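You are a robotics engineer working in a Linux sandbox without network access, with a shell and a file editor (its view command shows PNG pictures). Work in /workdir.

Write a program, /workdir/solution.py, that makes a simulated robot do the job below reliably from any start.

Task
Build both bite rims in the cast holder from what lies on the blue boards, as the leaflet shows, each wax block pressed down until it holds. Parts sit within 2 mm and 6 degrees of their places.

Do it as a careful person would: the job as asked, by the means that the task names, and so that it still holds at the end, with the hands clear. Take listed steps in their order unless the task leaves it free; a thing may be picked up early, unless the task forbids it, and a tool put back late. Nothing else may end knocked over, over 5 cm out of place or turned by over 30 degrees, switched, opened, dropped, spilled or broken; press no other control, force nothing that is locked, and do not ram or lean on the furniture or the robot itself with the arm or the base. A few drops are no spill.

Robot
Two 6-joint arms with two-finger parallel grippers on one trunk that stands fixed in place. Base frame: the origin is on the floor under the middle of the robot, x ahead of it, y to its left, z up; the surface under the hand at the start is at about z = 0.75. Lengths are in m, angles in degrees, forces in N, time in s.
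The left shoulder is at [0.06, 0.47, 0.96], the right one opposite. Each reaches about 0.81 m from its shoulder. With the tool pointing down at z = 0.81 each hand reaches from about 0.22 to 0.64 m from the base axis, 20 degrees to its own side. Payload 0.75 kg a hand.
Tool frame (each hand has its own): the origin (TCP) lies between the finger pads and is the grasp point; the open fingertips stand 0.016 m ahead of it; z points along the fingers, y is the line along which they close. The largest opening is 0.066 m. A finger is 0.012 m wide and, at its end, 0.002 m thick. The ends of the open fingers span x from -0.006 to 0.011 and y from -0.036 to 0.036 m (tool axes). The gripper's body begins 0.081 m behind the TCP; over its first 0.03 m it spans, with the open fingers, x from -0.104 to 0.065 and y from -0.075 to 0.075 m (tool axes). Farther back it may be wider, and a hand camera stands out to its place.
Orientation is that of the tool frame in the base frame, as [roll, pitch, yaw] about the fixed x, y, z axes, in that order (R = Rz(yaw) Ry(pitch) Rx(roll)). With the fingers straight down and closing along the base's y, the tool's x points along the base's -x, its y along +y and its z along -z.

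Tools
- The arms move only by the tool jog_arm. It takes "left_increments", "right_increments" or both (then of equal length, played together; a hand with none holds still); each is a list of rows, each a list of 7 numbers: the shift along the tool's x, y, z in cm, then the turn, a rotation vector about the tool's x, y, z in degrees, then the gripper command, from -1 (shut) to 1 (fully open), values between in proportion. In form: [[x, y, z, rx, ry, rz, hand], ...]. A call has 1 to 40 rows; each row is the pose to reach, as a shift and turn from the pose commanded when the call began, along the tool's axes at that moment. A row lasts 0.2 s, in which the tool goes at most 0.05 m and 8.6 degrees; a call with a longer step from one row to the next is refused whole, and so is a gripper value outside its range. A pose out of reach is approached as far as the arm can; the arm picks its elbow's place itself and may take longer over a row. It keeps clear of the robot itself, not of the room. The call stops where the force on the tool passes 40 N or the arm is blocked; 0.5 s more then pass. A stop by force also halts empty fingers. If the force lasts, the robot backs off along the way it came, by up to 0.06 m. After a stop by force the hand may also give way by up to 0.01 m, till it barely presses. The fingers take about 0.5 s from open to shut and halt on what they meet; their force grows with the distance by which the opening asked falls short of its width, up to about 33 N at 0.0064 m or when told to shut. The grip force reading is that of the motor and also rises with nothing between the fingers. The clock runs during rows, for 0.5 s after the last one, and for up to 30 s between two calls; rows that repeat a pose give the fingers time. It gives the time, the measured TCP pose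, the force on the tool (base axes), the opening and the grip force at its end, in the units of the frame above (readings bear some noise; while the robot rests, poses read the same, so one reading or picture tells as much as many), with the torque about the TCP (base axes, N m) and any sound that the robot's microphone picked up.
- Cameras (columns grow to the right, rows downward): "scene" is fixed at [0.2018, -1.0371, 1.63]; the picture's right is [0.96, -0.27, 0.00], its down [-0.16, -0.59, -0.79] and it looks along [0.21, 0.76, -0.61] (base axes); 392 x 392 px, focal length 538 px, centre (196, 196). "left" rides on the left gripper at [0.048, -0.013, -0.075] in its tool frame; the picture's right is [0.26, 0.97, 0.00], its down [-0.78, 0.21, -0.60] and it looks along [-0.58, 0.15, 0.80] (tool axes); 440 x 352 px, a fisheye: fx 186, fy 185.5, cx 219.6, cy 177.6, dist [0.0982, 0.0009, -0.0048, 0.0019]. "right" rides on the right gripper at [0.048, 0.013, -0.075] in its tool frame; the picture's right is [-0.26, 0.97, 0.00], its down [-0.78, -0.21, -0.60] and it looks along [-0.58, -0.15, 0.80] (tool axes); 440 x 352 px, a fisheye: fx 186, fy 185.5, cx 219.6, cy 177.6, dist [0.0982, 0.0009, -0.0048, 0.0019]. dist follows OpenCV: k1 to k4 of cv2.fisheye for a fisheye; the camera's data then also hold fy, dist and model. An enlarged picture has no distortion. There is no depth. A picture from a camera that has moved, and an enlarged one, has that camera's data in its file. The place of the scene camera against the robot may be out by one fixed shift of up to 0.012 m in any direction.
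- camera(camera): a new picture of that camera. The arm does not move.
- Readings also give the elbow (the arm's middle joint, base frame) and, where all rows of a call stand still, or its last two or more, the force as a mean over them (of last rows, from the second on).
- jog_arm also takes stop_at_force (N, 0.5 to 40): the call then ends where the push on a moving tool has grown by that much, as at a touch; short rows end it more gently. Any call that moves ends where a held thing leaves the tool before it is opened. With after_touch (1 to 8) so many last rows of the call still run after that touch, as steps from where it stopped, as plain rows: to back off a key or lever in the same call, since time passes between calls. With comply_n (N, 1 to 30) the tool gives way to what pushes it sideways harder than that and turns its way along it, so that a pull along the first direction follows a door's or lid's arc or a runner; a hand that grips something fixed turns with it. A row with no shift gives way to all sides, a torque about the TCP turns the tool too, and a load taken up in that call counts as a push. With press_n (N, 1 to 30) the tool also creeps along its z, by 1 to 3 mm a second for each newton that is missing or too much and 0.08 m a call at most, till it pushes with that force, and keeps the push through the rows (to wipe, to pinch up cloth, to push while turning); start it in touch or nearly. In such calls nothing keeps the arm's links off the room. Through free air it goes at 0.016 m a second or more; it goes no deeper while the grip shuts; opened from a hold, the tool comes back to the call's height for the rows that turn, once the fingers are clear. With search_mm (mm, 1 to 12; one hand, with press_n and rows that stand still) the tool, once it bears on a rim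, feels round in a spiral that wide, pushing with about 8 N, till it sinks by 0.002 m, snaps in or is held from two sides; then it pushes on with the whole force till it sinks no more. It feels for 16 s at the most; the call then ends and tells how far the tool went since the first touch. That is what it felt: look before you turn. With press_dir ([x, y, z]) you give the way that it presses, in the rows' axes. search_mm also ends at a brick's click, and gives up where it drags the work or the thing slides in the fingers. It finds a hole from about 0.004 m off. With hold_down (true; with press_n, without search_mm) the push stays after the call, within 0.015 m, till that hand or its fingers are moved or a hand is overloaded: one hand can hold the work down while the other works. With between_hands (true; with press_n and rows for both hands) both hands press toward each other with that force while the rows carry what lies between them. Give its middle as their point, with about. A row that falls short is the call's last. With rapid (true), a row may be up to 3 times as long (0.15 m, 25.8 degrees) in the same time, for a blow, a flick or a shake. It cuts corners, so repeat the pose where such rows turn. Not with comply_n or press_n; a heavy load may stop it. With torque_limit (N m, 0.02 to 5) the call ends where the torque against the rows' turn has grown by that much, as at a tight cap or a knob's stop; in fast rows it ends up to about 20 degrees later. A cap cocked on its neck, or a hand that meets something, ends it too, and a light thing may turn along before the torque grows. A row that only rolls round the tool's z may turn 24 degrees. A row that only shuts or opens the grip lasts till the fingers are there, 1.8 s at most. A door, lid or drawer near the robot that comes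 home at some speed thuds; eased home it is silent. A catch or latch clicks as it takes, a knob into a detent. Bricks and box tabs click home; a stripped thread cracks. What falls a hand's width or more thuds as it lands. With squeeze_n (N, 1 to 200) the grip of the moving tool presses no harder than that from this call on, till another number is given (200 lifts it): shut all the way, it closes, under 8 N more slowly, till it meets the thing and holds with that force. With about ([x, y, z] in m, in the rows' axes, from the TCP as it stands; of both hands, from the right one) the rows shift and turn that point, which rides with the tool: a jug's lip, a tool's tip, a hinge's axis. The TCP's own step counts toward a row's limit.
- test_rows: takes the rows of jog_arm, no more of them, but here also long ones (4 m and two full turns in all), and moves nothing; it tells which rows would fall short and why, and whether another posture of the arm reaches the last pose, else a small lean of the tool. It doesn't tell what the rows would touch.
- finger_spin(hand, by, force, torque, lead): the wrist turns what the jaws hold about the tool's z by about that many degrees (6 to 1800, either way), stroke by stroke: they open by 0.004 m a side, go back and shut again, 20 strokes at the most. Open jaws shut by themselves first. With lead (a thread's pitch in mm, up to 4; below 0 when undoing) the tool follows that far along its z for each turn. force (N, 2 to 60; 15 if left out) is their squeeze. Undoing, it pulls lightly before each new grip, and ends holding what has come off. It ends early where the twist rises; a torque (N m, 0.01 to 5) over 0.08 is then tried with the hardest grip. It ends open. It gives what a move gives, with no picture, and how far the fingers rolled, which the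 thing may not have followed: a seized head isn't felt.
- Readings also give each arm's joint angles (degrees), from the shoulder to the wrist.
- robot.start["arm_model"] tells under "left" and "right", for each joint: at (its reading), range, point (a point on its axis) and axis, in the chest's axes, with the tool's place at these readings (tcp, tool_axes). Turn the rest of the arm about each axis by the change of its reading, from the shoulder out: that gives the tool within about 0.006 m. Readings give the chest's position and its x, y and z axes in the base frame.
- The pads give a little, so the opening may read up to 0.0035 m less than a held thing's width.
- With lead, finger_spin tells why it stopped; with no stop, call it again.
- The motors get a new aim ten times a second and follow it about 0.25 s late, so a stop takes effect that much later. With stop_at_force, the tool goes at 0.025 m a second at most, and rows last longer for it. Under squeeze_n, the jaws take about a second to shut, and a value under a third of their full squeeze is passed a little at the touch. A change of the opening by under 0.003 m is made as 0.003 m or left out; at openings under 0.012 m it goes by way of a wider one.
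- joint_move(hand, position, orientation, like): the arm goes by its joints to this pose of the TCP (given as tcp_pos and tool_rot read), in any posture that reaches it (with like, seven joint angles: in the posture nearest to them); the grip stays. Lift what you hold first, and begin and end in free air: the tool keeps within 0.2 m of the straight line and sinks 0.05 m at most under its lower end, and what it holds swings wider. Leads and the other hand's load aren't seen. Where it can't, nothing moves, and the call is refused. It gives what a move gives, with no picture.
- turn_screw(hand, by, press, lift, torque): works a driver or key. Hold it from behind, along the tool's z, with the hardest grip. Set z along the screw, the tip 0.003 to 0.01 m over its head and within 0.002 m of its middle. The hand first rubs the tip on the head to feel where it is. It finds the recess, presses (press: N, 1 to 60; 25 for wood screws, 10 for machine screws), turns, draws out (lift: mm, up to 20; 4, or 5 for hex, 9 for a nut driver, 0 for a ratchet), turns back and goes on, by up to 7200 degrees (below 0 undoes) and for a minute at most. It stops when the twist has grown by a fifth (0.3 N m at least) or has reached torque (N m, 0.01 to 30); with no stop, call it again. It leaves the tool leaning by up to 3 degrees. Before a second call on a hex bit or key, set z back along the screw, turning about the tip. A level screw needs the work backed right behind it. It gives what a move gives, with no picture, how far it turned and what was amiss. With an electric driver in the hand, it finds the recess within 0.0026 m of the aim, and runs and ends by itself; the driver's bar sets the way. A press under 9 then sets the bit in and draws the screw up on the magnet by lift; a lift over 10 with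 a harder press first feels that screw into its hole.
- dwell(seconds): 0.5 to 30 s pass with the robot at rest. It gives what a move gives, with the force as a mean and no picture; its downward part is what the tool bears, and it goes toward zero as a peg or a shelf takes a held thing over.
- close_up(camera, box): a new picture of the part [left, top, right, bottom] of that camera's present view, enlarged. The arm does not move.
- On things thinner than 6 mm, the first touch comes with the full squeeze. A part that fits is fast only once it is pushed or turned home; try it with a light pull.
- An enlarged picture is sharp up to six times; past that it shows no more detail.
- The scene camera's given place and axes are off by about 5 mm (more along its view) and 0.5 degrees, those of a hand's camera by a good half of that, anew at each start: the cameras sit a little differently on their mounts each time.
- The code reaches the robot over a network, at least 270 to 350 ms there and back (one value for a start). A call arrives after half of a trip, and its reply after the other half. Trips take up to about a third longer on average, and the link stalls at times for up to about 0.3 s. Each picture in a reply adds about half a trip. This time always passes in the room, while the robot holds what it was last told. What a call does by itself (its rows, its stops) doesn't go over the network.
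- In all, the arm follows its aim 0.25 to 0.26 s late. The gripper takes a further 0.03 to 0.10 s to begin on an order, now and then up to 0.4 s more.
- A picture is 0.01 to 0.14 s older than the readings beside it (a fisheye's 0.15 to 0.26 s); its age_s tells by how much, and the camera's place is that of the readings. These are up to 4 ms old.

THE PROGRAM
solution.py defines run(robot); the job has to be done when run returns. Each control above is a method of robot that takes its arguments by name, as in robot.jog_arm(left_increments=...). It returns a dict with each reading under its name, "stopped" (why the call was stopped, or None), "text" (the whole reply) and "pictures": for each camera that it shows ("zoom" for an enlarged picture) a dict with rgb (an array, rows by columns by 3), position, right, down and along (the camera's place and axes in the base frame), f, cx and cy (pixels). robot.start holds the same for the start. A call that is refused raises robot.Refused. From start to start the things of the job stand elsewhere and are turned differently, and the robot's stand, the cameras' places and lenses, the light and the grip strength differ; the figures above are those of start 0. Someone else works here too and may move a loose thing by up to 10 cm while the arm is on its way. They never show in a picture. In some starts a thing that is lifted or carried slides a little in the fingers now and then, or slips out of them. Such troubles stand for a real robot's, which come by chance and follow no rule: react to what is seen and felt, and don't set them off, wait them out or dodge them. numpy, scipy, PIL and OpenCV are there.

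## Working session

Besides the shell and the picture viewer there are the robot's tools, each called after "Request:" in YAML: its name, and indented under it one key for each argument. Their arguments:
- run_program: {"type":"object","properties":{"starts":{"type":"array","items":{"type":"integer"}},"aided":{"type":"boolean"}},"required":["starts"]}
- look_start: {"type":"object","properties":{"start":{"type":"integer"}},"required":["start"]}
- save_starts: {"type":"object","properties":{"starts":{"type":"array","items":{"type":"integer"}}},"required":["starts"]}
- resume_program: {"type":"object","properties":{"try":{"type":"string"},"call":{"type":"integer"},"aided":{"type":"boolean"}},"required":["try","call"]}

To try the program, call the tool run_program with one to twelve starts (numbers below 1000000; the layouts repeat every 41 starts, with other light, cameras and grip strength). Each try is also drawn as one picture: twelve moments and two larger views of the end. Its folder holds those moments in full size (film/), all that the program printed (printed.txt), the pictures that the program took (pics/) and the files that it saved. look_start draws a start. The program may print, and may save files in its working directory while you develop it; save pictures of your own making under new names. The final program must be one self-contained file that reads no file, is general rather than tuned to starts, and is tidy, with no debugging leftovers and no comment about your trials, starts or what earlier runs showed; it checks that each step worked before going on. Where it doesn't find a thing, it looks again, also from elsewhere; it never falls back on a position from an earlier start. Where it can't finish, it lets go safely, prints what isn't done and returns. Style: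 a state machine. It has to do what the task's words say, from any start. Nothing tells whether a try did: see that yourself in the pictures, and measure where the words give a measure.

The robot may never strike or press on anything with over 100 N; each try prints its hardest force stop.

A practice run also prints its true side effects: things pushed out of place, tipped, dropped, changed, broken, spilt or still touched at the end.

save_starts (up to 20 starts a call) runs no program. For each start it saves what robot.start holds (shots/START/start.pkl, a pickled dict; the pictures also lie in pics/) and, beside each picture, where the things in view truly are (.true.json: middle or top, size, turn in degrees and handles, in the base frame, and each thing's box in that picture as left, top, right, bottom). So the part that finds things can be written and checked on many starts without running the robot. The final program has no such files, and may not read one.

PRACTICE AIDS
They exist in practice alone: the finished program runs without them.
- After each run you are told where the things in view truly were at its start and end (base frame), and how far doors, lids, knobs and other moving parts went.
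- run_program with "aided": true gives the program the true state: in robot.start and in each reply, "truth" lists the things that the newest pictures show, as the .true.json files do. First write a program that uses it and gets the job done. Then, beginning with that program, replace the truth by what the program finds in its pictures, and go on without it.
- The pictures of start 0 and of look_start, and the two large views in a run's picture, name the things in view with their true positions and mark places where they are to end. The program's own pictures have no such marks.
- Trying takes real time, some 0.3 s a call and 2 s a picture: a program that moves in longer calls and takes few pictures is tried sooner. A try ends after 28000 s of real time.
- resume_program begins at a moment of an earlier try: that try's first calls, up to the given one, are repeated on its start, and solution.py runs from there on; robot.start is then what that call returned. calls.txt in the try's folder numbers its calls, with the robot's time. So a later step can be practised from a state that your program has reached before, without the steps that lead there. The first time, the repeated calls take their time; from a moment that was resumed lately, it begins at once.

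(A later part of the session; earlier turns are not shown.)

Request:
run_program:
  starts: [0,2,4,7,10,14]
  aided: true

```text
start 0: the program ran to its end; ended at 974 s after 463 calls; force stops 0; side effects: none; picture: runs/017_start0/film.png
truly, at the start (base frame, m): twin cast holder middle [0.395, -0.041, 0.758], turned 169.0 degrees; mint upper jaw cast middle [0.518, 0.297, 0.766], turned 4.0 degrees; upper baseplate middle [0.404, 0.167, 0.763], turned 33.0 degrees; yellow lower jaw cast middle [0.458, -0.357, 0.774], turned 17.0 degrees; lower baseplate middle [0.329, -0.312, 0.763], turned -84.0 degrees; curved wax block middle [0.545, -0.027, 0.756], turned -147.0 degrees; straight red wax block middle [0.513, 0.185, 0.764], turned -16.0 degrees; straight red wax block middle [0.516, -0.102, 0.756], turned -15.0 degrees; straight pink wax block middle [0.648, -0.227, 0.756], turned -6.0 degrees; straight pink wax block middle [0.382, -0.33, 0.764], turned 44.0 degrees; right bite rim board middle [0.412, -0.271, 0.754], turned -93.0 degrees; left bite rim board middle [0.421, 0.174, 0.754], turned -86.0 degrees; yellow note middle [0.742, -0.432, 1.027], turned -90.0 degrees; white plastic dish middle [0.755, -0.414, 1.067], turned -90.0 degrees; brass flame snuffer middle [0.577, 0.092, 0.756], turned -100.0 degrees; black phone middle [0.763, -0.28, 0.829], turned -46.0 degrees
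truly, at the end (base frame, m): twin cast holder middle [0.395, -0.041, 0.758], turned 169.0 degrees; mint upper jaw cast middle [0.439, -0.05, 0.773], turned 168.0 degrees; upper baseplate middle [0.44, -0.048, 0.782], turned 168.0 degrees; yellow lower jaw cast middle [0.352, -0.033, 0.778], turned 168.0 degrees; lower baseplate middle [0.351, -0.037, 0.782], turned 168.0 degrees; curved wax block middle [0.442, -0.038, 0.793], turned 167.0 degrees; straight red wax block middle [0.418, -0.059, 0.793], turned 167.0 degrees; straight red wax block middle [0.456, -0.067, 0.793], turned -12.0 degrees; straight pink wax block middle [0.368, -0.049, 0.793], turned -12.0 degrees; straight pink wax block middle [0.33, -0.041, 0.793], turned -11.0 degrees; right bite rim board middle [0.412, -0.271, 0.754], turned -93.0 degrees; left bite rim board middle [0.421, 0.174, 0.754], turned -86.0 degrees; mint cast with wax rim middle [0.632, -0.638, 0.766], turned -88.0 degrees; yellow note middle [0.742, -0.432, 1.027], turned -90.0 degrees
truly, parts that move: kitchen scale tare button slides from 0 (shut) to 2 (open) mm: -0 at the start, -0 to -0 on the way, -0 at the end; tooth case lid turns from 0 (shut) to 150 (open) degrees: -0 at the start, -0 to -0 on the way, -0 at the end; tooth case lid turns from 0 (shut) to 150 (open) degrees: -0 at the start, -0 to -0 on the way, -0 at the end; tooth case lid turns from 0 (shut) to 150 (open) degrees: -0 at the start, -0 to -0 on the way, -0 at the end; articulator upper arm turns from 0 (shut) to 115 (open) degrees: -0 at the start, -0 to -0 on the way, -0 at the end; top bench drawer unit drawer slides from 0 (shut) to 495 (open) mm: 0 at the start, 0 to 0 on the way, 0 at the end; second bench drawer unit drawer slides from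 0 (shut) to 495 (open) mm: 0 at the start, 0 to 0 on the way, 0 at the end
Setback in align: the mint cast is not where it was expected
Setback in align: the mint cast is not where it was expected
Setback in align: the mint cast is not where it was expected
Both bite rims are built.
calls 464 cpu 54

start 2: the program ran to its end; ended at 778 s after 387 calls; force stops 0; side effects: none; picture: runs/017_start2/film.png
truly, at the start (base frame, m): twin cast holder middle [0.406, 0.12, 0.758], turned -63.0 degrees; mint upper jaw cast middle [0.298, 0.507, 0.765], turned 153.0 degrees; upper baseplate middle [0.382, 0.377, 0.763], turned 89.0 degrees; yellow lower jaw cast middle [0.279, 0.186, 0.766], turned -89.0 degrees; lower baseplate middle [0.348, -0.083, 0.763], turned -31.0 degrees; curved wax block middle [0.282, 0.302, 0.764], turned -25.0 degrees; straight red wax block middle [0.419, 0.445, 0.764], turned -69.0 degrees; straight red wax block middle [0.482, 0.363, 0.756], turned -157.0 degrees; straight pink wax block middle [0.38, -0.234, 0.755], turned 93.0 degrees; straight pink wax block middle [0.474, -0.171, 0.764], turned 58.0 degrees; right bite rim board middle [0.434, -0.124, 0.754], turned -93.0 degrees; brass flame snuffer middle [0.527, 0.292, 0.756], turned -100.0 degrees; left bite rim board middle [0.348, 0.375, 0.754], turned -91.0 degrees; plaster mixing spatula middle [0.633, 0.341, 0.755], turned -28.0 degrees; green mixing bowl middle [0.58, 0.46, 0.788], turned -90.0 degrees; kitchen scale tare button middle [0.544, 0.575, 0.769], slid to -0.0 (shut 0.0, open 0.002)
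truly, at the end (base frame, m): twin cast holder middle [0.406, 0.12, 0.758], turned -63.0 degrees; mint upper jaw cast middle [0.385, 0.16, 0.773], turned -63.0 degrees; upper baseplate middle [0.384, 0.158, 0.782], turned -63.0 degrees; yellow lower jaw cast middle [0.427, 0.08, 0.778], turned -64.0 degrees; lower baseplate middle [0.429, 0.081, 0.782], turned -65.0 degrees; curved wax block middle [0.374, 0.153, 0.793], turned -62.0 degrees; straight red wax block middle [0.406, 0.148, 0.793], turned 118.0 degrees; straight red wax block middle [0.389, 0.183, 0.793], turned 119.0 degrees; straight pink wax block middle [0.428, 0.102, 0.793], turned -65.0 degrees; straight pink wax block middle [0.445, 0.067, 0.793], turned 116.0 degrees; left bite rim board middle [0.348, 0.375, 0.754], turned -91.0 degrees; kitchen scale tare button middle [0.544, 0.575, 0.769], slid to -0.0 (shut 0.0, open 0.002); green mixing bowl middle [0.58, 0.46, 0.788], turned -90.0 degrees; mint cast with wax rim middle [0.583, -0.438, 0.766], turned -88.0 degrees; brass flame snuffer middle [0.527, 0.292, 0.756], turned -100.0 degrees; steel wax spatula middle [0.577, -0.576, 0.754], turned 94.0 degrees
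truly, parts that move: kitchen scale tare button slides from 0 (shut) to 2 (open) mm: -0 at the start, -0 to -0 on the way, -0 at the end; tooth case lid turns from 0 (shut) to 150 (open) degrees: -0 at the start, -0 to -0 on the way, -0 at the end; tooth case lid turns from 0 (shut) to 150 (open) degrees: -0 at the start, -0 to -0 on the way, -0 at the end; tooth case lid turns from 0 (shut) to 150 (open) degrees: -0 at the start, -0 to -0 on the way, -0 at the end; tooth case lid turns from 0 (shut) to 150 (open) degrees: -0 at the start, -0 to -0 on the way, -0 at the end; articulator upper arm turns from 0 (shut) to 115 (open) degrees: -0 at the start, -0 to -0 on the way, -0 at the end
Both bite rims are built.
calls 388 cpu 56

start 4: the program ran to its end; ended at 218 s after 110 calls; force stops 0; side effects: none; picture: runs/017_start4/film.png
truly, at the start (base frame, m): twin cast holder middle [0.546, -0.086, 0.758], turned 1.0 degrees; mint upper jaw cast middle [0.423, 0.201, 0.769], turned 40.0 degrees; upper baseplate middle [0.442, 0.104, 0.763], turned -109.0 degrees; yellow lower jaw cast middle [0.49, -0.477, 0.766], turned 128.0 degrees; lower baseplate middle [0.551, -0.259, 0.755], turned -30.0 degrees; curved wax block middle [0.336, 0.314, 0.756], turned 150.0 degrees; straight red wax block middle [0.295, 0.26, 0.756], turned 59.0 degrees; straight red wax block middle [0.378, -0.047, 0.756], turned -5.0 degrees; straight pink wax block middle [0.368, -0.116, 0.756], turned 143.0 degrees; straight pink wax block middle [0.55, -0.323, 0.756], turned -29.0 degrees; left bite rim board middle [0.426, 0.149, 0.754], turned -94.0 degrees; right bite rim board middle [0.415, -0.3, 0.754], turned -90.0 degrees; brass flame snuffer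 middle [0.577, 0.092, 0.756], turned -100.0 degrees; green mixing bowl middle [0.63, 0.26, 0.788], turned -90.0 degrees; plaster mixing spatula middle [0.683, 0.141, 0.755], turned -28.0 degrees
truly, at the end (base frame, m): twin cast holder middle [0.546, -0.086, 0.758], turned 1.0 degrees; mint upper jaw cast middle [0.423, 0.201, 0.769], turned 40.0 degrees; upper baseplate middle [0.442, 0.104, 0.763], turned -109.0 degrees; yellow lower jaw cast middle [0.49, -0.477, 0.766], turned 128.0 degrees; lower baseplate middle [0.551, -0.259, 0.755], turned -30.0 degrees; curved wax block middle [0.336, 0.314, 0.756], turned 150.0 degrees; straight red wax block middle [0.295, 0.26, 0.756], turned 59.0 degrees; straight red wax block middle [0.378, -0.047, 0.756], turned -5.0 degrees; straight pink wax block middle [0.368, -0.116, 0.756], turned 143.0 degrees; straight pink wax block middle [0.55, -0.323, 0.756], turned -29.0 degrees; right bite rim board middle [0.415, -0.3, 0.754], turned -90.0 degrees; kitchen scale tare button middle [0.594, 0.375, 0.769], slid to -0.0 (shut 0.0, open 0.002); left bite rim board middle [0.426, 0.149, 0.754], turned -94.0 degrees; mint cast with wax rim middle [0.632, -0.638, 0.766], turned -88.0 degrees; green mixing bowl middle [0.63, 0.26, 0.788], turned -90.0 degrees; kitchen scale middle [0.68, 0.43, 0.759], turned -90.0 degrees
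truly, parts that move: top bench drawer unit drawer slides from 0 (shut) to 495 (open) mm: 0 at the start, 0 to 0 on the way, 0 at the end; kitchen scale tare button slides from 0 (shut) to 2 (open) mm: -0 at the start, -0 to -0 on the way, -0 at the end; tooth case lid turns from 0 (shut) to 150 (open) degrees: -0 at the start, -0 to -0 on the way, -0 at the end; tooth case lid turns from 0 (shut) to 150 (open) degrees: -0 at the start, -0 to -0 on the way, -0 at the end; tooth case lid turns from 0 (shut) to 150 (open) degrees: -0 at the start, -0 to -0 on the way, -0 at the end; articulator upper arm turns from 0 (shut) to 115 (open) degrees: -0 at the start, -0 to -0 on the way, -0 at the end
Setback in approach: no hand can bring the mint cast to its place
Setback in approach: no hand can bring the mint cast to its place
Setback in approach: no hand can bring the mint cast to its place
Setback in approach: no hand can bring the mint cast to its place
Setback in approach: no hand can bring the mint cast to its place
Setback in approach: no hand can bring the mint cast to its place
Setback in approach: no hand can bring the mint cast to its place
Setback in approach: no hand can bring the mint cast to its place
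Setback in approach: no hand can bring the mint cast to its place
Setback in approach: no hand can bring the mint cast to its place
Setback in approach: no hand can bring the mint cast to its place
Not done: mint cast, upper baseplate, curved block, first red block, second red block, yellow cast, lower baseplate, first pink block, second pink block
calls 111 cpu 20

start 7: the program ran to its end; ended at 1061 s after 531 calls; force stops 2, the hardest at 43 N; side effects: none; picture: runs/017_start7/film.png
truly, at the start (base frame, m): twin cast holder middle [0.418, 0.129, 0.758], turned -43.0 degrees; mint upper jaw cast middle [0.305, 0.455, 0.769], turned -49.0 degrees; upper baseplate middle [0.248, 0.143, 0.755], turned -180.0 degrees; yellow lower jaw cast middle [0.276, 0.226, 0.771], turned -175.0 degrees; lower baseplate middle [0.455, -0.184, 0.755], turned 93.0 degrees; curved wax block middle [0.213, 0.374, 0.762], turned 80.0 degrees; straight red wax block middle [0.389, 0.505, 0.756], turned 101.0 degrees; straight red wax block middle [0.209, 0.263, 0.756], turned 151.0 degrees; straight pink wax block middle [0.389, -0.145, 0.764], turned 164.0 degrees; straight pink wax block middle [0.232, 0.053, 0.756], turned -50.0 degrees; right bite rim board middle [0.304, -0.112, 0.754], turned -90.0 degrees; left bite rim board middle [0.315, 0.35, 0.754], turned -90.0 degrees; yellow note middle [0.642, -0.232, 1.027], turned -90.0 degrees; brass flame snuffer middle [0.477, 0.292, 0.756], turned -100.0 degrees; black phone middle [0.663, -0.08, 0.829], turned -46.0 degrees; white plastic dish middle [0.655, -0.214, 1.067], turned -90.0 degrees
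truly, at the end (base frame, m): twin cast holder middle [0.418, 0.129, 0.758], turned -43.0 degrees; mint upper jaw cast middle [0.385, 0.16, 0.773], turned -43.0 degrees; upper baseplate middle [0.383, 0.159, 0.782], turned -43.0 degrees; yellow lower jaw cast middle [0.45, 0.099, 0.778], turned -43.0 degrees; lower baseplate middle [0.452, 0.101, 0.782], turned -43.0 degrees; curved wax block middle [0.376, 0.151, 0.793], turned -42.0 degrees; straight red wax block middle [0.379, 0.184, 0.793], turned 138.0 degrees; straight red wax block middle [0.408, 0.157, 0.793], turned 137.0 degrees; straight pink wax block middle [0.472, 0.093, 0.793], turned 137.0 degrees; straight pink wax block middle [0.444, 0.12, 0.793], turned -43.0 degrees; left bite rim board middle [0.315, 0.345, 0.754], turned -89.0 degrees; green mixing bowl middle [0.53, 0.46, 0.788], turned -90.0 degrees; kitchen scale tare button middle [0.494, 0.575, 0.769], slid to -0.0 (shut 0.0, open 0.002); mint cast with wax rim middle [0.533, -0.437, 0.766], turned -88.0 degrees; cream note middle [0.635, -0.428, 1.012], turned -90.0 degrees; steel wax spatula middle [0.527, -0.576, 0.754], turned 94.0 degrees
truly, parts that move: kitchen scale tare button slides from 0 (shut) to 2 (open) mm: -0 at the start, -0 to -0 on the way, -0 at the end; tooth case lid turns from 0 (shut) to 150 (open) degrees: -0 at the start, -0 to -0 on the way, -0 at the end; tooth case lid turns from 0 (shut) to 150 (open) degrees: -0 at the start, -0 to -0 on the way, -0 at the end; tooth case lid turns from 0 (shut) to 150 (open) degrees: -0 at the start, -0 to -0 on the way, -0 at the end; tooth case lid turns from 0 (shut) to 150 (open) degrees: -0 at the start, -0 to -0 on the way, -0 at the end; tooth case lid turns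 from 0 (shut) to 150 (open) degrees: -0 at the start, -0 to -0 on the way, -0 at the end; articulator upper arm turns from 0 (shut) to 115 (open) degrees: -0 at the start, -0 to -0 on the way, -0 at the end
Setback in grasp: the left arm was stopped: stopped in row 5 (left hand): the force on the tool passed its limit at 40 N (the readings are from after the stop); the commanded pose is now the measured one
Setback in grasp: the left arm was stopped: stopped in row 5 (left hand): the force on the tool passed its limit at 43 N (the readings are from after the stop); the commanded pose is now the measured one
Setback in grasp: the left arm was stopped: out of reach
Setback in grasp: the left arm was stopped: out of reach
Setback in grasp: the left arm was stopped: out of reach
Setback in grasp: the left arm was stopped: out of reach
Setback in grasp: the left arm was stopped: out of reach
Setback in grasp: the left arm was stopped: out of reach
Setback in grasp: the left arm was stopped: out of reach
Setback in grasp: the left arm was stopped: out of reach
Setback in grasp: the left arm was stopped: out of reach
Setback in grasp: the left arm was stopped: out of reach
Both bite rims are built.
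calls 532 cpu 87

start 10: the program ran to its end; ended at 1970 s after 918 calls; force stops 0; side effects: none; picture: runs/017_start10/film.png
truly, at the start (base frame, m): twin cast holder middle [0.485, -0.013, 0.758], turned -84.0 degrees; mint upper jaw cast middle [0.436, 0.377, 0.761], turned -176.0 degrees; upper baseplate middle [0.368, 0.171, 0.763], turned 55.0 degrees; yellow lower jaw cast middle [0.644, -0.177, 0.766], turned -143.0 degrees; lower baseplate middle [0.344, -0.157, 0.763], turned 12.0 degrees; curved wax block middle [0.36, -0.044, 0.756], turned -154.0 degrees; straight red wax block middle [0.487, 0.258, 0.764], turned 26.0 degrees; straight red wax block middle [0.376, 0.015, 0.756], turned -93.0 degrees; straight pink wax block middle [0.342, 0.054, 0.756], turned 117.0 degrees; straight pink wax block middle [0.316, -0.357, 0.755], turned -122.0 degrees; left bite rim board middle [0.421, 0.204, 0.754], turned -91.0 degrees; brass flame snuffer middle [0.577, 0.142, 0.756], turned -100.0 degrees; right bite rim board middle [0.405, -0.247, 0.754], turned -90.0 degrees; green mixing bowl middle [0.63, 0.31, 0.788], turned -90.0 degrees; kitchen scale tare button middle [0.594, 0.425, 0.769], slid to -0.0 (shut 0.0, open 0.002); plaster mixing spatula middle [0.683, 0.191, 0.755], turned -28.0 degrees
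truly, at the end (base frame, m): twin cast holder middle [0.485, -0.013, 0.758], turned -84.0 degrees; mint upper jaw cast middle [0.481, 0.033, 0.773], turned -84.0 degrees; upper baseplate middle [0.479, 0.033, 0.782], turned -84.0 degrees; yellow lower jaw cast middle [0.49, -0.058, 0.778], turned -85.0 degrees; lower baseplate middle [0.493, -0.058, 0.782], turned -85.0 degrees; curved wax block middle [0.468, 0.032, 0.793], turned -83.0 degrees; straight red wax block middle [0.496, 0.015, 0.793], turned 96.0 degrees; straight red wax block middle [0.492, 0.054, 0.793], turned -85.0 degrees; straight pink wax block middle [0.499, -0.038, 0.793], turned 95.0 degrees; straight pink wax block middle [0.503, -0.077, 0.793], turned -84.0 degrees; right bite rim board middle [0.405, -0.247, 0.754], turned -90.0 degrees; kitchen scale tare button middle [0.594, 0.425, 0.769], slid to -0.0 (shut 0.0, open 0.002); left bite rim board middle [0.421, 0.204, 0.754], turned -91.0 degrees; green mixing bowl middle [0.63, 0.31, 0.788], turned -90.0 degrees; mint cast with wax rim middle [0.633, -0.587, 0.766], turned -88.0 degrees; beige note middle [0.743, -0.497, 1.012], turned -90.0 degrees
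truly, parts that move: kitchen scale tare button slides from 0 (shut) to 2 (open) mm: -0 at the start, -0 to -0 on the way, -0 at the end; top bench drawer unit drawer slides from 0 (shut) to 495 (open) mm: 0 at the start, 0 to 0 on the way, 0 at the end; tooth case lid turns from 0 (shut) to 150 (open) degrees: -0 at the start, -0 to -0 on the way, -0 at the end; articulator upper arm turns from 0 (shut) to 115 (open) degrees: -0 at the start, -0 to -0 on the way, -0 at the end; second bench drawer unit drawer slides from 0 (shut) to 495 (open) mm: 0 at the start, 0 to 0 on the way, 0 at the end
Setback in approach: the mint cast is not where it was expected
Setback in carry: the left arm was stopped: stopped in row 8 (left hand): the held thing left the tool; the commanded pose is now the measured one
Setback in align: the mint cast is not where it was expected
Setback in align: the mint cast is not where it was expected
Setback in recover: the left arm was stopped: stopped in row 5 (left hand): the held thing left the tool; the commanded pose is now the measured one
Setback in carry: the right arm was stopped: stopped in row 17 (right hand): the held thing left the tool; the commanded pose is now the measured one
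Setback in grasp: the mint cast is not where it was expected
Setback in choose: the mint cast has not been found
Setback in choose: the mint cast has not been found
Setback in choose: the mint cast has not been found
Setback in choose: the mint cast has not been found
Setback in choose: the mint cast has not been found
Setback in choose: the mint cast has not been found
Setback in choose: the mint cast has not been found
Setback in choose: the mint cast has not been found
Not done: mint cast, upper baseplate
calls 919 cpu 114

start 14: the program ran to its end; ended at 855 s after 395 calls; force stops 0; side effects: none; picture: runs/017_start14/film.png
truly, at the start (base frame, m): twin cast holder middle [0.542, 0.06, 0.758], turned 155.0 degrees; mint upper jaw cast middle [0.497, 0.416, 0.769], turned 7.0 degrees; upper baseplate middle [0.464, 0.28, 0.763], turned 59.0 degrees; yellow lower jaw cast middle [0.404, -0.1, 0.774], turned -57.0 degrees; lower baseplate middle [0.545, -0.218, 0.763], turned 113.0 degrees; curved wax block middle [0.35, 0.012, 0.756], turned 59.0 degrees; straight red wax block middle [0.387, 0.313, 0.764], turned 169.0 degrees; straight red wax block middle [0.404, 0.072, 0.756], turned 122.0 degrees; straight pink wax block middle [0.331, -0.195, 0.756], turned -71.0 degrees; straight pink wax block middle [0.464, -0.316, 0.756], turned -43.0 degrees; left bite rim board middle [0.443, 0.323, 0.754], turned -90.0 degrees; brass flame snuffer middle [0.577, 0.242, 0.756], turned -100.0 degrees; right bite rim board middle [0.463, -0.146, 0.754], turned -92.0 degrees; plaster mixing spatula middle [0.683, 0.291, 0.755], turned -28.0 degrees; green mixing bowl middle [0.63, 0.41, 0.788], turned -90.0 degrees
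truly, at the end (base frame, m): twin cast holder middle [0.542, 0.06, 0.758], turned 155.0 degrees; mint upper jaw cast middle [0.583, 0.041, 0.773], turned 154.0 degrees; upper baseplate middle [0.437, 0.129, 0.755], turned 75.0 degrees; yellow lower jaw cast middle [0.404, -0.1, 0.774], turned -57.0 degrees; lower baseplate middle [0.545, -0.218, 0.763], turned 113.0 degrees; curved wax block middle [0.35, 0.012, 0.756], turned 59.0 degrees; straight red wax block middle [0.387, 0.313, 0.764], turned 169.0 degrees; straight red wax block middle [0.404, 0.072, 0.756], turned 122.0 degrees; straight pink wax block middle [0.331, -0.195, 0.756], turned -71.0 degrees; straight pink wax block middle [0.464, -0.316, 0.756], turned -43.0 degrees; left bite rim board middle [0.443, 0.323, 0.754], turned -90.0 degrees; green mixing bowl middle [0.644, 0.417, 0.788], turned -92.0 degrees; mint cast with wax rim middle [0.633, -0.487, 0.766], turned -88.0 degrees; brass flame snuffer middle [0.577, 0.242, 0.756], turned -100.0 degrees; steel wax spatula middle [0.627, -0.626, 0.754], turned 94.0 degrees; cream note middle [0.735, -0.478, 1.012], turned -90.0 degrees
truly, parts that move: top bench drawer unit drawer slides from 0 (shut) to 495 (open) mm: 0 at the start, 0 to 0 on the way, 0 at the end; tooth case lid turns from 0 (shut) to 150 (open) degrees: -0 at the start, -0 to -0 on the way, -0 at the end; tooth case lid turns from 0 (shut) to 150 (open) degrees: -0 at the start, -0 to -0 on the way, -0 at the end; tooth case lid turns from 0 (shut) to 150 (open) degrees: -0 at the start, -0 to -0 on the way, -0 at the end; articulator upper arm turns from 0 (shut) to 115 (open) degrees: -0 at the start, -0 to -0 on the way, -0 at the end; kitchen scale tare button slides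 from 0 (shut) to 2 (open) mm: -0 at the start, -0 to -0 on the way, -0 at the end; second bench drawer unit drawer slides from 0 (shut) to 495 (open) mm: 0 at the start, 0 to 0 on the way, 0 at the end
Setback in align: the mint cast is not where it was expected
Setback in align: the mint cast is not where it was expected
Setback in approach: the upper baseplate is not where it was expected
Setback in carry: the left arm was stopped: stopped in row 18 (left hand): the held thing left the tool; the commanded pose is now the measured one
Setback in align: the mint cast is not where it was expected
Setback in align: the mint cast is not where it was expected
Setback in set_down: the left arm was stopped: stopped in row 20 (left hand): the held thing left the tool; the commanded pose is now the measured one
Setback in grasp: the fingers do not get down around the upper baseplate
Setback in grasp: the upper baseplate is not where it was expected
Setback in approach: the views of the upper baseplate disagree
Setback in approach: the upper baseplate is not where it was expected
Not done: upper baseplate, curved block, first red block, second red block, yellow cast, lower baseplate, first pink block, second pink block
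calls 396 cpu 56
```

```bash
cd /workdir; cut -c1-230 runs/017_start0/trace.txt | head -120
```

```text
  32   88 calibrated [ 1.2  1.1  1.3  1.7  1.2  1.2  1.4  1.3] err[ 0.8 -0.3  0.0] yaw  0.2 tilt 0.0/0.0
 103  193   found mint cast err[-1.4  0.4  1.5] yaw  0.1 tilt 7.2/8.0 0.43@516,297
 103  193   found upper baseplate err[ 0.1  1.6 -2.7] yaw -0.2 tilt 2.6/0.0 0.75@404,168 0.55@405,169 0.48@405,167 0.58@404,167
 103  193   found curved block err[-0.0  1.6  0.8] yaw  0.6 tilt 0.3/0.0 0.64@544,-27 0.70@542,-27 0.74@544,-25 0.71@544,-24
 103  193   found first red block err[-1.1 -0.3  2.8] yaw  0.1 tilt 1.4/0.0 0.59@518,-99 0.63@514,-102 0.57@514,185 0.53@511,186 0.62@512,186 0.58@513,184
 103  193   found second red block err[-0.7  1.7  0.6] yaw  0.1 tilt 1.0/0.0 0.59@518,-99 0.63@514,-102 0.57@514,185 0.53@511,186 0.62@512,186 0.58@513,184
 103  193   found yellow cast err[ 2.3 -0.5 -0.2] yaw  0.8 tilt 0.3/0.0 0.72@460,-357
 103  193   found lower baseplate err[ 4.1 -1.3 -6.0] yaw -0.5 tilt 4.1/0.0 0.47@333,-313 0.47@333,-313 0.47@333,-313 0.47@333,-313
 103  193   found first pink block err[-1.7 -0.6  0.1] yaw  0.2 tilt 0.6/0.0 0.51@383,-331 0.66@646,-227
 103  193   found second pink block err[ 1.4 -2.0 -3.5] yaw  0.4 tilt 3.1/0.0 0.51@383,-331 0.66@646,-227
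 103  193   hold mint cast left w 58 lean -26 q [-28.6  52.2  65.6  19.8  79.7  50.4] cost 4.2+4.2
 105  201     obs 50 *69 s [75] A err[ 0.2 -1.0  2.3] yaw -0.2 tilt 9.9/8.0
 105  201   hold mint cast left w 58 lean -10 q [ -15.2   39.8   86.7  -12.5   52.8 -103.0] cost 0.0+12.7
 108  215     obs 53 *68 s [73] A err[-0.3 -2.0  1.7] yaw  0.1 tilt 7.8/8.0
 110  218     obs 38 *67 s [73] A err[-0.2 -1.4  1.7] yaw  0.2 tilt 8.0/8.0
 112  222     grip 0.0 -> 57.3
 114  224     obs *60 60 60 60 s [67] A err[ 0.6 -1.4  1.1] yaw  0.4 tilt 7.9/8.0 held [ 0.2 -0.0 -0.0  0.1 -0.1  0.0]
 114  224   stage [ 524.0  380.0  761.3] 0 0
 116  229     obs *62 61 s [69] A err[-1.0 -2.3  1.0] yaw -0.2 tilt 0.3/1.0 held [ 0.2 -0.0 -0.0  0.2 -0.1  0.1]
 119  234     grip 67.0 -> 66.0
 121  237     obs *72 72 s [76]  err[ 0.3 -1.7  1.9] yaw  0.8 tilt 0.1/0.0
 121  237 done set_down mint cast [ 525.3  379.3  762.9]
 121  237   hold mint cast left w 58 lean -32 q [-23.1  47.5  78.6  31.0  70.1  50.9] cost 1.8+4.2
 124  250     obs *73 70 s [75]  err[ 0.7 -0.9  2.5] yaw  0.8 tilt 0.1/0.0
 126  253     obs *73 74 s [77]  err[ 0.6 -1.3  1.9] yaw  0.7 tilt 0.1/0.0
 128  257     settle 1 calls [ 0.0 -0.1 -0.4  0.2  0.3 -0.1]
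 129  258     grip 0.0 -> 57.3
 131  261     obs *71 71 71 73 s [76]  err[ 0.6 -1.3  1.5] yaw -0.1 tilt 0.2/0.0 held [ 0.3  0.0 -0.4 -0.2 -0.2 -0.3]
 133  270     obs *64 64 s [68, 68]  err[-0.2 -0.4  0.5] yaw -0.0 tilt 0.2/0.0 miss [ 1.4  0.3 39.1 -0.3 -0.2 -0.2] H err[ 0.2 -0.8  0.0] 
 136  276     settle 2 calls [ 0.2  0.7 -0.7  0.1  0.1  0.2]
 137  276     obs *68 68 s [73, 77]  err[ 0.5 -0.7  0.9] yaw  0.3 tilt 0.1/0.0 miss [ 0.7 -0.5  6.9  0.0  0.1  0.4] H err[ 0.9 -0.6 -0.2] 
 139  278     obs *67 68 s [72, 75]  err[-0.1  0.2  0.5] yaw -0.1 tilt 0.3/0.0 miss [-0.3  0.7  7.6 -0.2 -0.0 -0.1] H err[ 0.6 -0.3 -0.3] 
 142  283     press 1 [-11.11, 11.57, 9.0]
 143  285     grip 67.0 -> 66.0
 145  287     obs *71 69 s [76, 76]  err[ 0.3 -0.2  1.7] yaw -0.2 tilt 0.2/0.0 miss [-0.7  0.6  0.2  0.2 -0.0  0.1] H err[ 0.6 -0.5  1.4] 
 145  287 done release mint cast [440.3 -51.2 774.5]
 145  287   hold upper baseplate left w 55 lean -31 q [-45.0  57.2  58.2   8.4  94.5   8.6] cost 1.5+4.6
 147  297     obs *76 77 s [80]  err[ 1.9  0.0 -0.0] yaw  0.1 tilt 0.2/0.0
 149  300     obs *76 77 s [81]  err[ 1.5 -0.3  0.4] yaw  0.1 tilt 0.1/0.0
 152  306     settle 2 calls [-0.5  0.7 -0.8  0.0 -0.3  0.1]
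 153  307     grip 0.0 -> 52.8
 155  310     obs 77 *77 77 77 s [81]  err[ 1.2 -1.1  1.1] yaw  0.0 tilt 0.4/0.0 held [-1.0  0.3 -0.4  0.1  0.1  0.4]
 157  319     obs *77 76 s [80, 0, 73]  err[-0.0 -0.8  1.8] yaw  0.0 tilt 0.4/0.0 miss [ 0.3 -0.5 36.6 -0.1 -0.4  0.2] H err[ 0.5 -0.5  0.0] 
 157  319   XX observe the mint cast is not where it was expected
 159  323 done recover upper baseplate [439.1 -47.7 837.6]
 159  323   stage [ 428.0  332.0  754.8] 0 0
 162  334     obs *79 79 s [83]  err[ 0.6 -0.2  0.8] yaw  0.9 tilt 0.3/0.0 held [-1.1  0.2 -0.6  0.1  0.2  0.5]
 165  340     grip 64.0 -> 63.6
 167  342     obs *79 78 s [83]  err[ 0.4 -0.4  1.1] yaw -0.1 tilt 0.1/0.0
 167  342 done set_down upper baseplate [ 428.4  332.6  756.1]
 173  358     obs *53 53 s [60, 75]  err[ 0.3  0.4  0.7] yaw -0.1 tilt 0.1/0.0 miss [-0.6  0.8  0.5 -0.4  0.1 -0.2] H err[ 0.7 -0.2  0.0] 
 173  358 done review upper baseplate [ 428.4  332.6  756.1]
 173  358   hold upper baseplate left w 55 lean -24 q [-30.6  35.0 101.8  24.2  57.8  42.6] cost 0.7+8.4
 176  371     obs *79 79 s [83]  err[ 0.4 -0.3  0.9] yaw -0.1 tilt 0.0/0.0
 178  374     obs *80 80 s [83]  err[ 0.3 -0.6  1.2] yaw -0.2 tilt 0.1/0.0
 180  378     settle 1 calls [ 0.4  0.3  0.1  0.7 -0.2 -0.4]
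 181  380     grip 0.0 -> 52.5
 183  382     obs *79 79 79 80 s [83]  err[ 0.8 -0.6  0.8] yaw  0.7 tilt 0.1/0.0 held [-0.2  0.0 -0.3  0.4 -0.8 -0.3]
 185  391     obs *80 82 s [85, 0, 77]  err[-0.0 -1.0  0.4] yaw  0.1 tilt 0.0/0.0 miss [ 0.3  0.4 40.2  0.0  0.0 -0.1] H err[ 0.6 -0.2  0.0] 
 185  391   XX observe the mint cast is not where it was expected
 187  394 done recover upper baseplate [437.9 -47.6 837.8]
 187  394   stage [ 428.0  332.0  754.8] 60 0
 189  401     obs *80 80 s [83]  err[ 0.5 -0.4  1.1] yaw -0.0 tilt 0.5/1.0 held [-0.6  0.1 -0.1  0.4 -0.8 -0.3]
 192  407     grip 64.0 -> 64.5
 194  409     obs *78 78 s [82]  err[ 0.1  0.2  0.6] yaw  0.1 tilt 0.0/0.0
 194  409 done set_down upper baseplate [ 428.1  332.2  755.6]
 200  425     obs *53 53 s [59, 75]  err[ 0.2 -0.1  0.6] yaw -0.1 tilt 0.1/0.0 miss [-0.6  0.8  0.5 -0.4  0.1 -0.3] H err[ 0.6 -0.7 -0.1] 
 200  425 done review upper baseplate [ 428.1  332.2  755.6]
 200  425   hold upper baseplate left w 55 lean -40 q [-22.8  53.0  72.2   4.5  94.1   4.5] cost 4.2+4.1
 203  439     obs *73 74 s [79]  err[ 0.2  0.7 -0.5] yaw  0.2 tilt 0.1/0.0
 205  442     obs *75 76 s [81]  err[ 0.8  0.2  0.0] yaw  0.3 tilt 0.2/0.0
 206  445     settle 1 calls [-0.9  0.6 -1.0 -0.2  0.4  0.1]
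 208  448     settle 1 calls [-0.0 -0.2  0.0 -0.3  0.2  0.2]
 209  450     grip 0.0 -> 53.4
 211  452     obs 74 *74 74 76 s [81]  err[ 1.2 -0.7  0.9] yaw  0.6 tilt 0.8/1.0 held [ 0.6  0.3 -0.8 -0.1  0.1 -0.1]
 213  459     obs *72 72 s [77, 0, 64]  err[-0.9 -1.3 -0.1] yaw  1.2 tilt 0.1/0.0 miss [ 1.0  1.3 41.7  0.1 -0.0 -0.0] H err[ 0.6 -0.8  0.0] 
 213  459   XX observe the mint cast is not where it was expected
 215  463 done recover upper baseplate [439.0 -50.0 838.4]
 215  463   stage [ 428.0  332.0  754.8] 150 0
 217  469     obs *77 78 s [82]  err[-0.8 -0.5  0.2] yaw  0.3 tilt 0.4/0.0 held [ 0.4  0.2 -1.1 -0.4  0.1  0.2]
 220  475     grip 64.0 -> 64.5
 222  477     obs *77 76 s [81]  err[-0.8 -0.7 -1.0] yaw  0.1 tilt 0.0/0.0
 222  477 done set_down upper baseplate [ 429.2  332.3  754.0]
 228  492     obs *53 53 s [60, 75]  err[ 0.4  0.0  0.4] yaw -0.1 tilt 0.1/0.0 miss [-0.6  0.8  0.5 -0.4  0.1 -0.2] H err[ 0.8 -0.6 -0.3] 
 228  492 done review upper baseplate [ 429.2  332.3  754.0]
 228  492   hold upper baseplate left w 55 lean 32 q [ -6.6  36.2 103.1 -34.4  59.2 134.5] cost 3.0+7.5
 231  506     obs *73 73 s [78]  err[-0.0 -0.3  0.2] yaw  0.0 tilt 0.0/0.0
 233  509     obs *71 71 s [76]  err[-0.2 -0.1  0.7] yaw -0.1 tilt 0.2/0.0
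 235  513     settle 1 calls [-0.3 -0.5 -0.1 -0.3  0.0 -0.3]
 236  514     grip 0.0 -> 53.1
 238  517     obs 65 65 *65 65 s [71]  err[-0.5 -1.4  0.4] yaw -0.2 tilt 0.5/1.0 held [-0.1  0.0 -0.7 -0.2  0.4 -0.2]
 240  524     obs *67 68 s [73, 62, 72]  err[-0.2 -0.4  0.1] yaw  0.1 tilt 0.2/1.0 miss [-0.1  2.7 41.6 -0.1  0.3  0.4] H err[ 0.4 -0.1  0.4] 
 246  534     settle 5 calls [-0.1  0.1 -0.4  0.4 -0.4 -0.2]
 247  534     obs *71 71 s [75, 54, 63]  err[ 0.0 -0.5  0.1] yaw  0.6 tilt 0.6/1.0 miss [ 0.3 -0.6  8.7 -0.6  0.2  0.0] H err[ 0.4 -0.3  0.2] 
 250  540     settle 2 calls [-0.4 -0.0  0.1 -0.2  0.0 -0.2]
 251  540     obs *71 71 s [75, 55, 65]  err[ 0.7 -0.2  0.4] yaw  0.4 tilt 0.3/1.0 miss [ 0.6  0.2  8.9  0.3  0.0 -0.2] H err[ 0.7 -0.2  0.3] 
 254  545     press 1 [1.2, -1.03, 7.65]
 255  547     grip 64.0 -> 63.9
 257  549     obs *73 73 s [78, 47, 75]  err[ 0.3 -0.7  0.6] yaw -0.1 tilt 0.3/0.0 miss [-0.6  1.2  0.4 -0.4 -0.0 -0.0] H err[ 0.4  0.1  0.0] 
 257  549 done release upper baseplate [440.3 -48.7 782.2]
 257  549   hold curved block right w 10 lean -32 q [  41.2   54.9   64.2   11.3   31.4  152.7] cost 3.8+2.5
 260  565     obs *78 78 s [81]  err[ 0.5  0.6  0.1] yaw  0.9 tilt 0.1/0.0
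 262  569     obs *76 76 s [79]  err[ 0.2  0.5 -0.2] yaw  0.8 tilt 0.0/0.0
 264  573     settle 1 calls [ 0.5  0.1  0.9  0.1  0.1 -0.3]
 265  575     grip 0.0 -> 10.5
 267  577     obs 64 63 *65 64 s [70]  err[-0.0 -0.2 -0.1] yaw -0.2 tilt 0.2/0.0 held [-1.5 -0.7  1.3 -1.9 -0.1  3.1]
 271  599     obs *58 61 s [63, 84, 80]  err[ 0.3 -0.8 -0.8] yaw  0.1 tilt 0.1/0.0 miss [ 0.2  0.8 40.9  0.2  0.1 -0.2] H err[ 0.8 -0.7 -0.6] 
 273  603     settle 1 calls [ 0.4 -0.1  0.1 -0.7 -0.7 -0.3]
 274  603     obs *57 57 s [62, 83, 76]  err[-0.0  0.0 -0.7] yaw  0.0 tilt 0.8/0.0 miss [-0.6 -0.2  2.3  0.5  0.8  0.7] H err[ 0.3 -0.6  0.1] 
 276  605     obs *57 59 s [63, 79, 77]  err[ 0.5 -0.7 -0.2] yaw  0.3 tilt 0.2/1.0 miss [-0.3 -0.1  3.5 -0.1 -0.0 -0.6] H err[ 0.6 -0.6  0.3] 
 280  612    !! heard: snap
 281  613     press 4 [0.02, -2.14, 20.81]
 282  615     grip 19.5 -> 20.1
 284  617     obs *76 77 s [80, 84, 78]  err[-0.1 -0.5  0.6] yaw  0.5 tilt 0.2/0.0 miss [ 0.4  0.8 -0.3 -0.4  0.1 -1.0] H err[ 0.5 -0.1  1.1] 
 284  617 done release curved block [440.9 -38.5 794.0]
 284  617   hold first red block right w 10 lean -8 q [  37.8   54.8   57.6    2.6   61.1  136.4] cost 0.2+0.0
 288  637     obs *70 70 45 35 s [74]  err[ 0.5 -0.1 -0.1] yaw  0.1 tilt 0.0/0.0
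 290  641     obs *73 73 s [75]  err[ 0.4 -0.1 -0.3] yaw -0.1 tilt 0.1/0.0
 293  647     settle 2 calls [ 0.7 -0.5 -1.2 -0.1 -0.1  0.1]
 294  648     grip 0.0 -> 8.7
```

```bash
cd /workdir; cut -c1-200 runs/017_start4/trace.txt | head -16; echo; cut -c1-200 runs/017_start7/trace.txt | grep -n -B7 -A3 "XX" | sed -n 1,60p
```

```text
  24   67 calibrated [ 2.5  1.7  2.0  1.4  3.1] err[-1.3  1.4  0.0] yaw  0.4 tilt 0.0/0.0
  87  178   found mint cast err[-1.0  1.4  3.9] yaw  0.4 tilt 1.4/0.0 0.46@422,204 0.62@422,202
  87  178   found upper baseplate err[ 0.7  1.7 -2.3] yaw  0.6 tilt 0.8/0.0 0.69@442,105
  87  178   found curved block err[-1.8  3.3  3.2] yaw  0.5 tilt 0.7/0.0 0.69@334,317
  87  178   found first red block err[-1.1 -0.1  2.3] yaw  0.7 tilt 2.6/0.0 0.67@376,-47 0.60@375,-48 0.64@377,-43 0.61@377,-41 0.60@293,263
  87  178   found second red block err[-1.3  3.7  5.9] yaw -0.1 tilt 0.3/0.0 0.67@376,-47 0.60@375,-48 0.64@377,-43 0.61@377,-41 0.60@293,263
  87  178   found yellow cast err[-0.0  1.7  3.2] yaw  0.1 tilt 0.4/0.0 0.74@489,-475
  87  178   found lower baseplate err[ 0.1  1.3 -0.1] yaw  0.5 tilt 0.4/0.0 0.60@551,-257 0.54@549,-257
  87  178   found first pink block err[ 1.2  1.2  0.1] yaw  0.3 tilt 1.4/0.0 0.40@367,-115 0.49@365,-116 0.52@551,-321 0.49@549,-321
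  87  178   found second pink block err[-2.0 -0.4  2.7] yaw  0.3 tilt 1.9/0.0 0.40@367,-115 0.49@365,-116 0.52@551,-321 0.49@549,-321
  87  178   XX best_hold no hand can bring the mint cast to its place
  89  182 done recover mint cast [ 422.0  202.4  772.9]
  89  182   XX best_hold no hand can bring the mint cast to its place
  91  186 done recover mint cast [ 422.0  202.4  772.9]
  91  186   XX best_hold no hand can bring the mint cast to its place
  93  189 done recover mint cast [ 422.0  202.4  772.9]

50- 171  321     grip 64.0 -> 64.3
51- 173  324     obs *74 74 s [81, 30, 72]  err[-0.8  1.9  0.2] yaw -0.6 tilt 0.1/0.0 miss [ 0.7  0.7  0.0 -0.1 -0.0 -0.3] H err[-0.4  1.2 -0.0] 
52- 173  324 done release upper baseplate [ 385.2  159.9  782.1]
53- 173  324   hold curved block left w 10 lean -20 q [-19.0  11.8 146.4 -22.6  39.7  -9.1] cost 3.7+7.3
54- 175  331     obs 36 *60 s [68] A err[ 0.5  2.7 -1.6] yaw -0.1 tilt 18.2/21.0
55- 177  335     obs 49 *66 s [73] A err[ 0.3  2.9 -1.1] yaw  0.3 tilt 18.1/21.0
56- 178  337    !! stopped in row 5 (left hand): the force on the tool passed its limit at 40 N (the readings are from after the stop); the commanded pose is now the measured one
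57: 178  337   XX grasp the left arm was stopped: stopped in row 5 (left hand): the force on the tool passed its limit at 40 N (the readings are from after the stop); the commanded pose is now the measur
58- 180  341 done recover curved block [ 213.3  376.9  759.9]
59- 180  341   hold curved block left w 10 lean -23 q [-15.9  13.8 146.0 -26.9  41.0  -4.3] cost 3.8+15.0
60- 182  345     obs 35 *60 s [67] A err[ 0.4  2.6 -3.1] yaw  0.1 tilt 19.7/21.0
61- 182  345   hold curved block left w 10 lean -21 q [-33.5  15.8 142.2   8.1  45.5  -9.1] cost 7.5+12.0
62- 184  352     obs 43 *72 s [77] A err[ 0.2  2.8 -1.6] yaw -0.1 tilt 18.0/21.0
63- 186  356     obs 38 *70 s [76] A err[ 0.4  2.7 -1.4] yaw  0.0 tilt 19.9/21.0
64- 187  358    !! stopped in row 5 (left hand): the force on the tool passed its limit at 43 N (the readings are from after the stop); the commanded pose is now the measured one
65: 187  358   XX grasp the left arm was stopped: stopped in row 5 (left hand): the force on the tool passed its limit at 43 N (the readings are from after the stop); the commanded pose is now the measur
66- 189  362 done recover curved block [ 210.4  377.7  758.6]
67- 189  362   hold curved block left w 10 lean -23 q [-35.8  16.7 140.8  10.4  48.4 -14.4] cost 10.3+15.0
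68- 191  366     obs 53 *69 s [73] A err[ 0.3  2.5 -0.9] yaw -0.2 tilt 17.9/20.0
--
102- 251  487    !! heard: snap
103- 252  489     press 2 [1.02, 0.34, 14.04]
104- 253  490     grip 19.0 -> 18.9
105- 255  493     obs *48 51 s [60, 81, 71]  err[-0.6  1.1  0.5] yaw -0.6 tilt 0.3/0.0 miss [-0.4  0.3  0.6  0.2  0.2  0.7] H err[-0.3  1.0 -0.1] 
106- 255  493 done release first red block [ 380.4  185.1  792.9]
107- 255  493   hold second red block left w 10 lean 0 q [ -53.3   13.3  139.9    1.4   29.6 -109.3] cost 31.3+0.1
108- 257  498     obs *75 75 49 60 s [78]  err[ 0.7  1.6 -0.1] yaw -0.4 tilt 0.1/0.0
109: 258  500   XX grasp the left arm was stopped: out of reach
110- 260  504 done recover second red block [ 209.7  264.6  755.9]
111- 260  504   hold second red block left w 10 lean 0 q [-54.9  13.1 140.7   1.9  27.4  68.4] cost 31.9+0.1
112- 262  512     obs *70 72 44 39 s [74]  err[ 0.6  2.1 -0.6] yaw -0.5 tilt 0.4/0.0
113: 263  514   XX grasp the left arm was stopped: out of reach
114- 265  518 done recover second red block [ 209.6  265.1  755.4]
115- 265  518   hold second red block left w 10 lean 0 q [-55.0  12.9 141.1   2.3  26.6  68.0] cost 32.8+3.1
116- 267  521     obs *73 74 42 43 s [78]  err[ 0.8  2.1 -0.4] yaw -0.4 tilt 0.3/0.0
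117: 268  523   XX grasp the left arm was stopped: out of reach
118- 270  527 done recover second red block [ 209.8  265.1  755.6]
119- 270  527   hold second red block left w 10 lean -0 q [ -53.5   12.6  141.6    2.2   26.5 -110.5] cost 32.5+3.1
120- 272  535     obs *75 75 48 59 s [78]  err[ 0.6  1.9 -0.3] yaw -0.4 tilt 0.1/0.0
121: 273  538   XX grasp the left arm was stopped: out of reach
122- 275  541 done recover second red block [ 209.6  264.9  755.7]
123- 275  541   hold second red block left w 10 lean 8 q [-48.6  12.1 143.0 -17.1  24.6  91.9] cost 34.6+0.6
124- 277  550     obs *71 74 46 39 s [77]  err[ 0.8  2.2 -0.4] yaw -0.2 tilt 0.5/0.0
125: 278  552   XX grasp the left arm was stopped: out of reach
126- 280  556 done recover second red block [ 209.8  265.2  755.6]
127- 280  556   hold second red block left w 10 lean -8 q [-47.2  11.9 144.0 -17.7  23.4 -86.2] cost 38.3+0.0
128- 282  564     obs *71 71 42 39 s [76]  err[ 0.6  2.0 -0.0] yaw -0.2 tilt 0.2/0.0
129: 283  566   XX grasp the left arm was stopped: out of reach
130- 285  570 done recover second red block [ 209.6  265.0  756.0]
131- 285  570   hold second red block left w 10 lean 8 q [-48.6  12.1 142.9 -17.0  24.8  91.5] cost 34.2+3.6
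132- 287  578     obs *73 74 46 63 s [78]  err[ 0.7  2.3 -0.3] yaw -0.4 tilt 0.3/0.0
133: 288  581   XX grasp the left arm was stopped: out of reach
134- 290  584 done recover second red block [ 209.7  265.3  755.7]
135- 290  584   hold second red block left w 10 lean 0 q [-54.9  12.9 141.0   2.1  26.9  68.2] cost 32.4+6.1
136- 292  588     obs *72 74 44 41 s [77]  err[ 0.7  2.1 -0.5] yaw -0.3 tilt 0.5/0.0
137: 293  590   XX grasp the left arm was stopped: out of reach
138- 295  594 done recover second red block [ 209.7  265.1  755.5]
139- 295  594   hold second red block left w 10 lean -0 q [ -53.6   12.6  141.7    2.4   26.3 -111.0] cost 32.8+6.1
140- 297  602     obs *73 74 46 60 s [77]  err[ 0.8  1.9 -0.2] yaw -0.3 tilt 0.2/0.0
141: 298  604   XX grasp the left arm was stopped: out of reach
```

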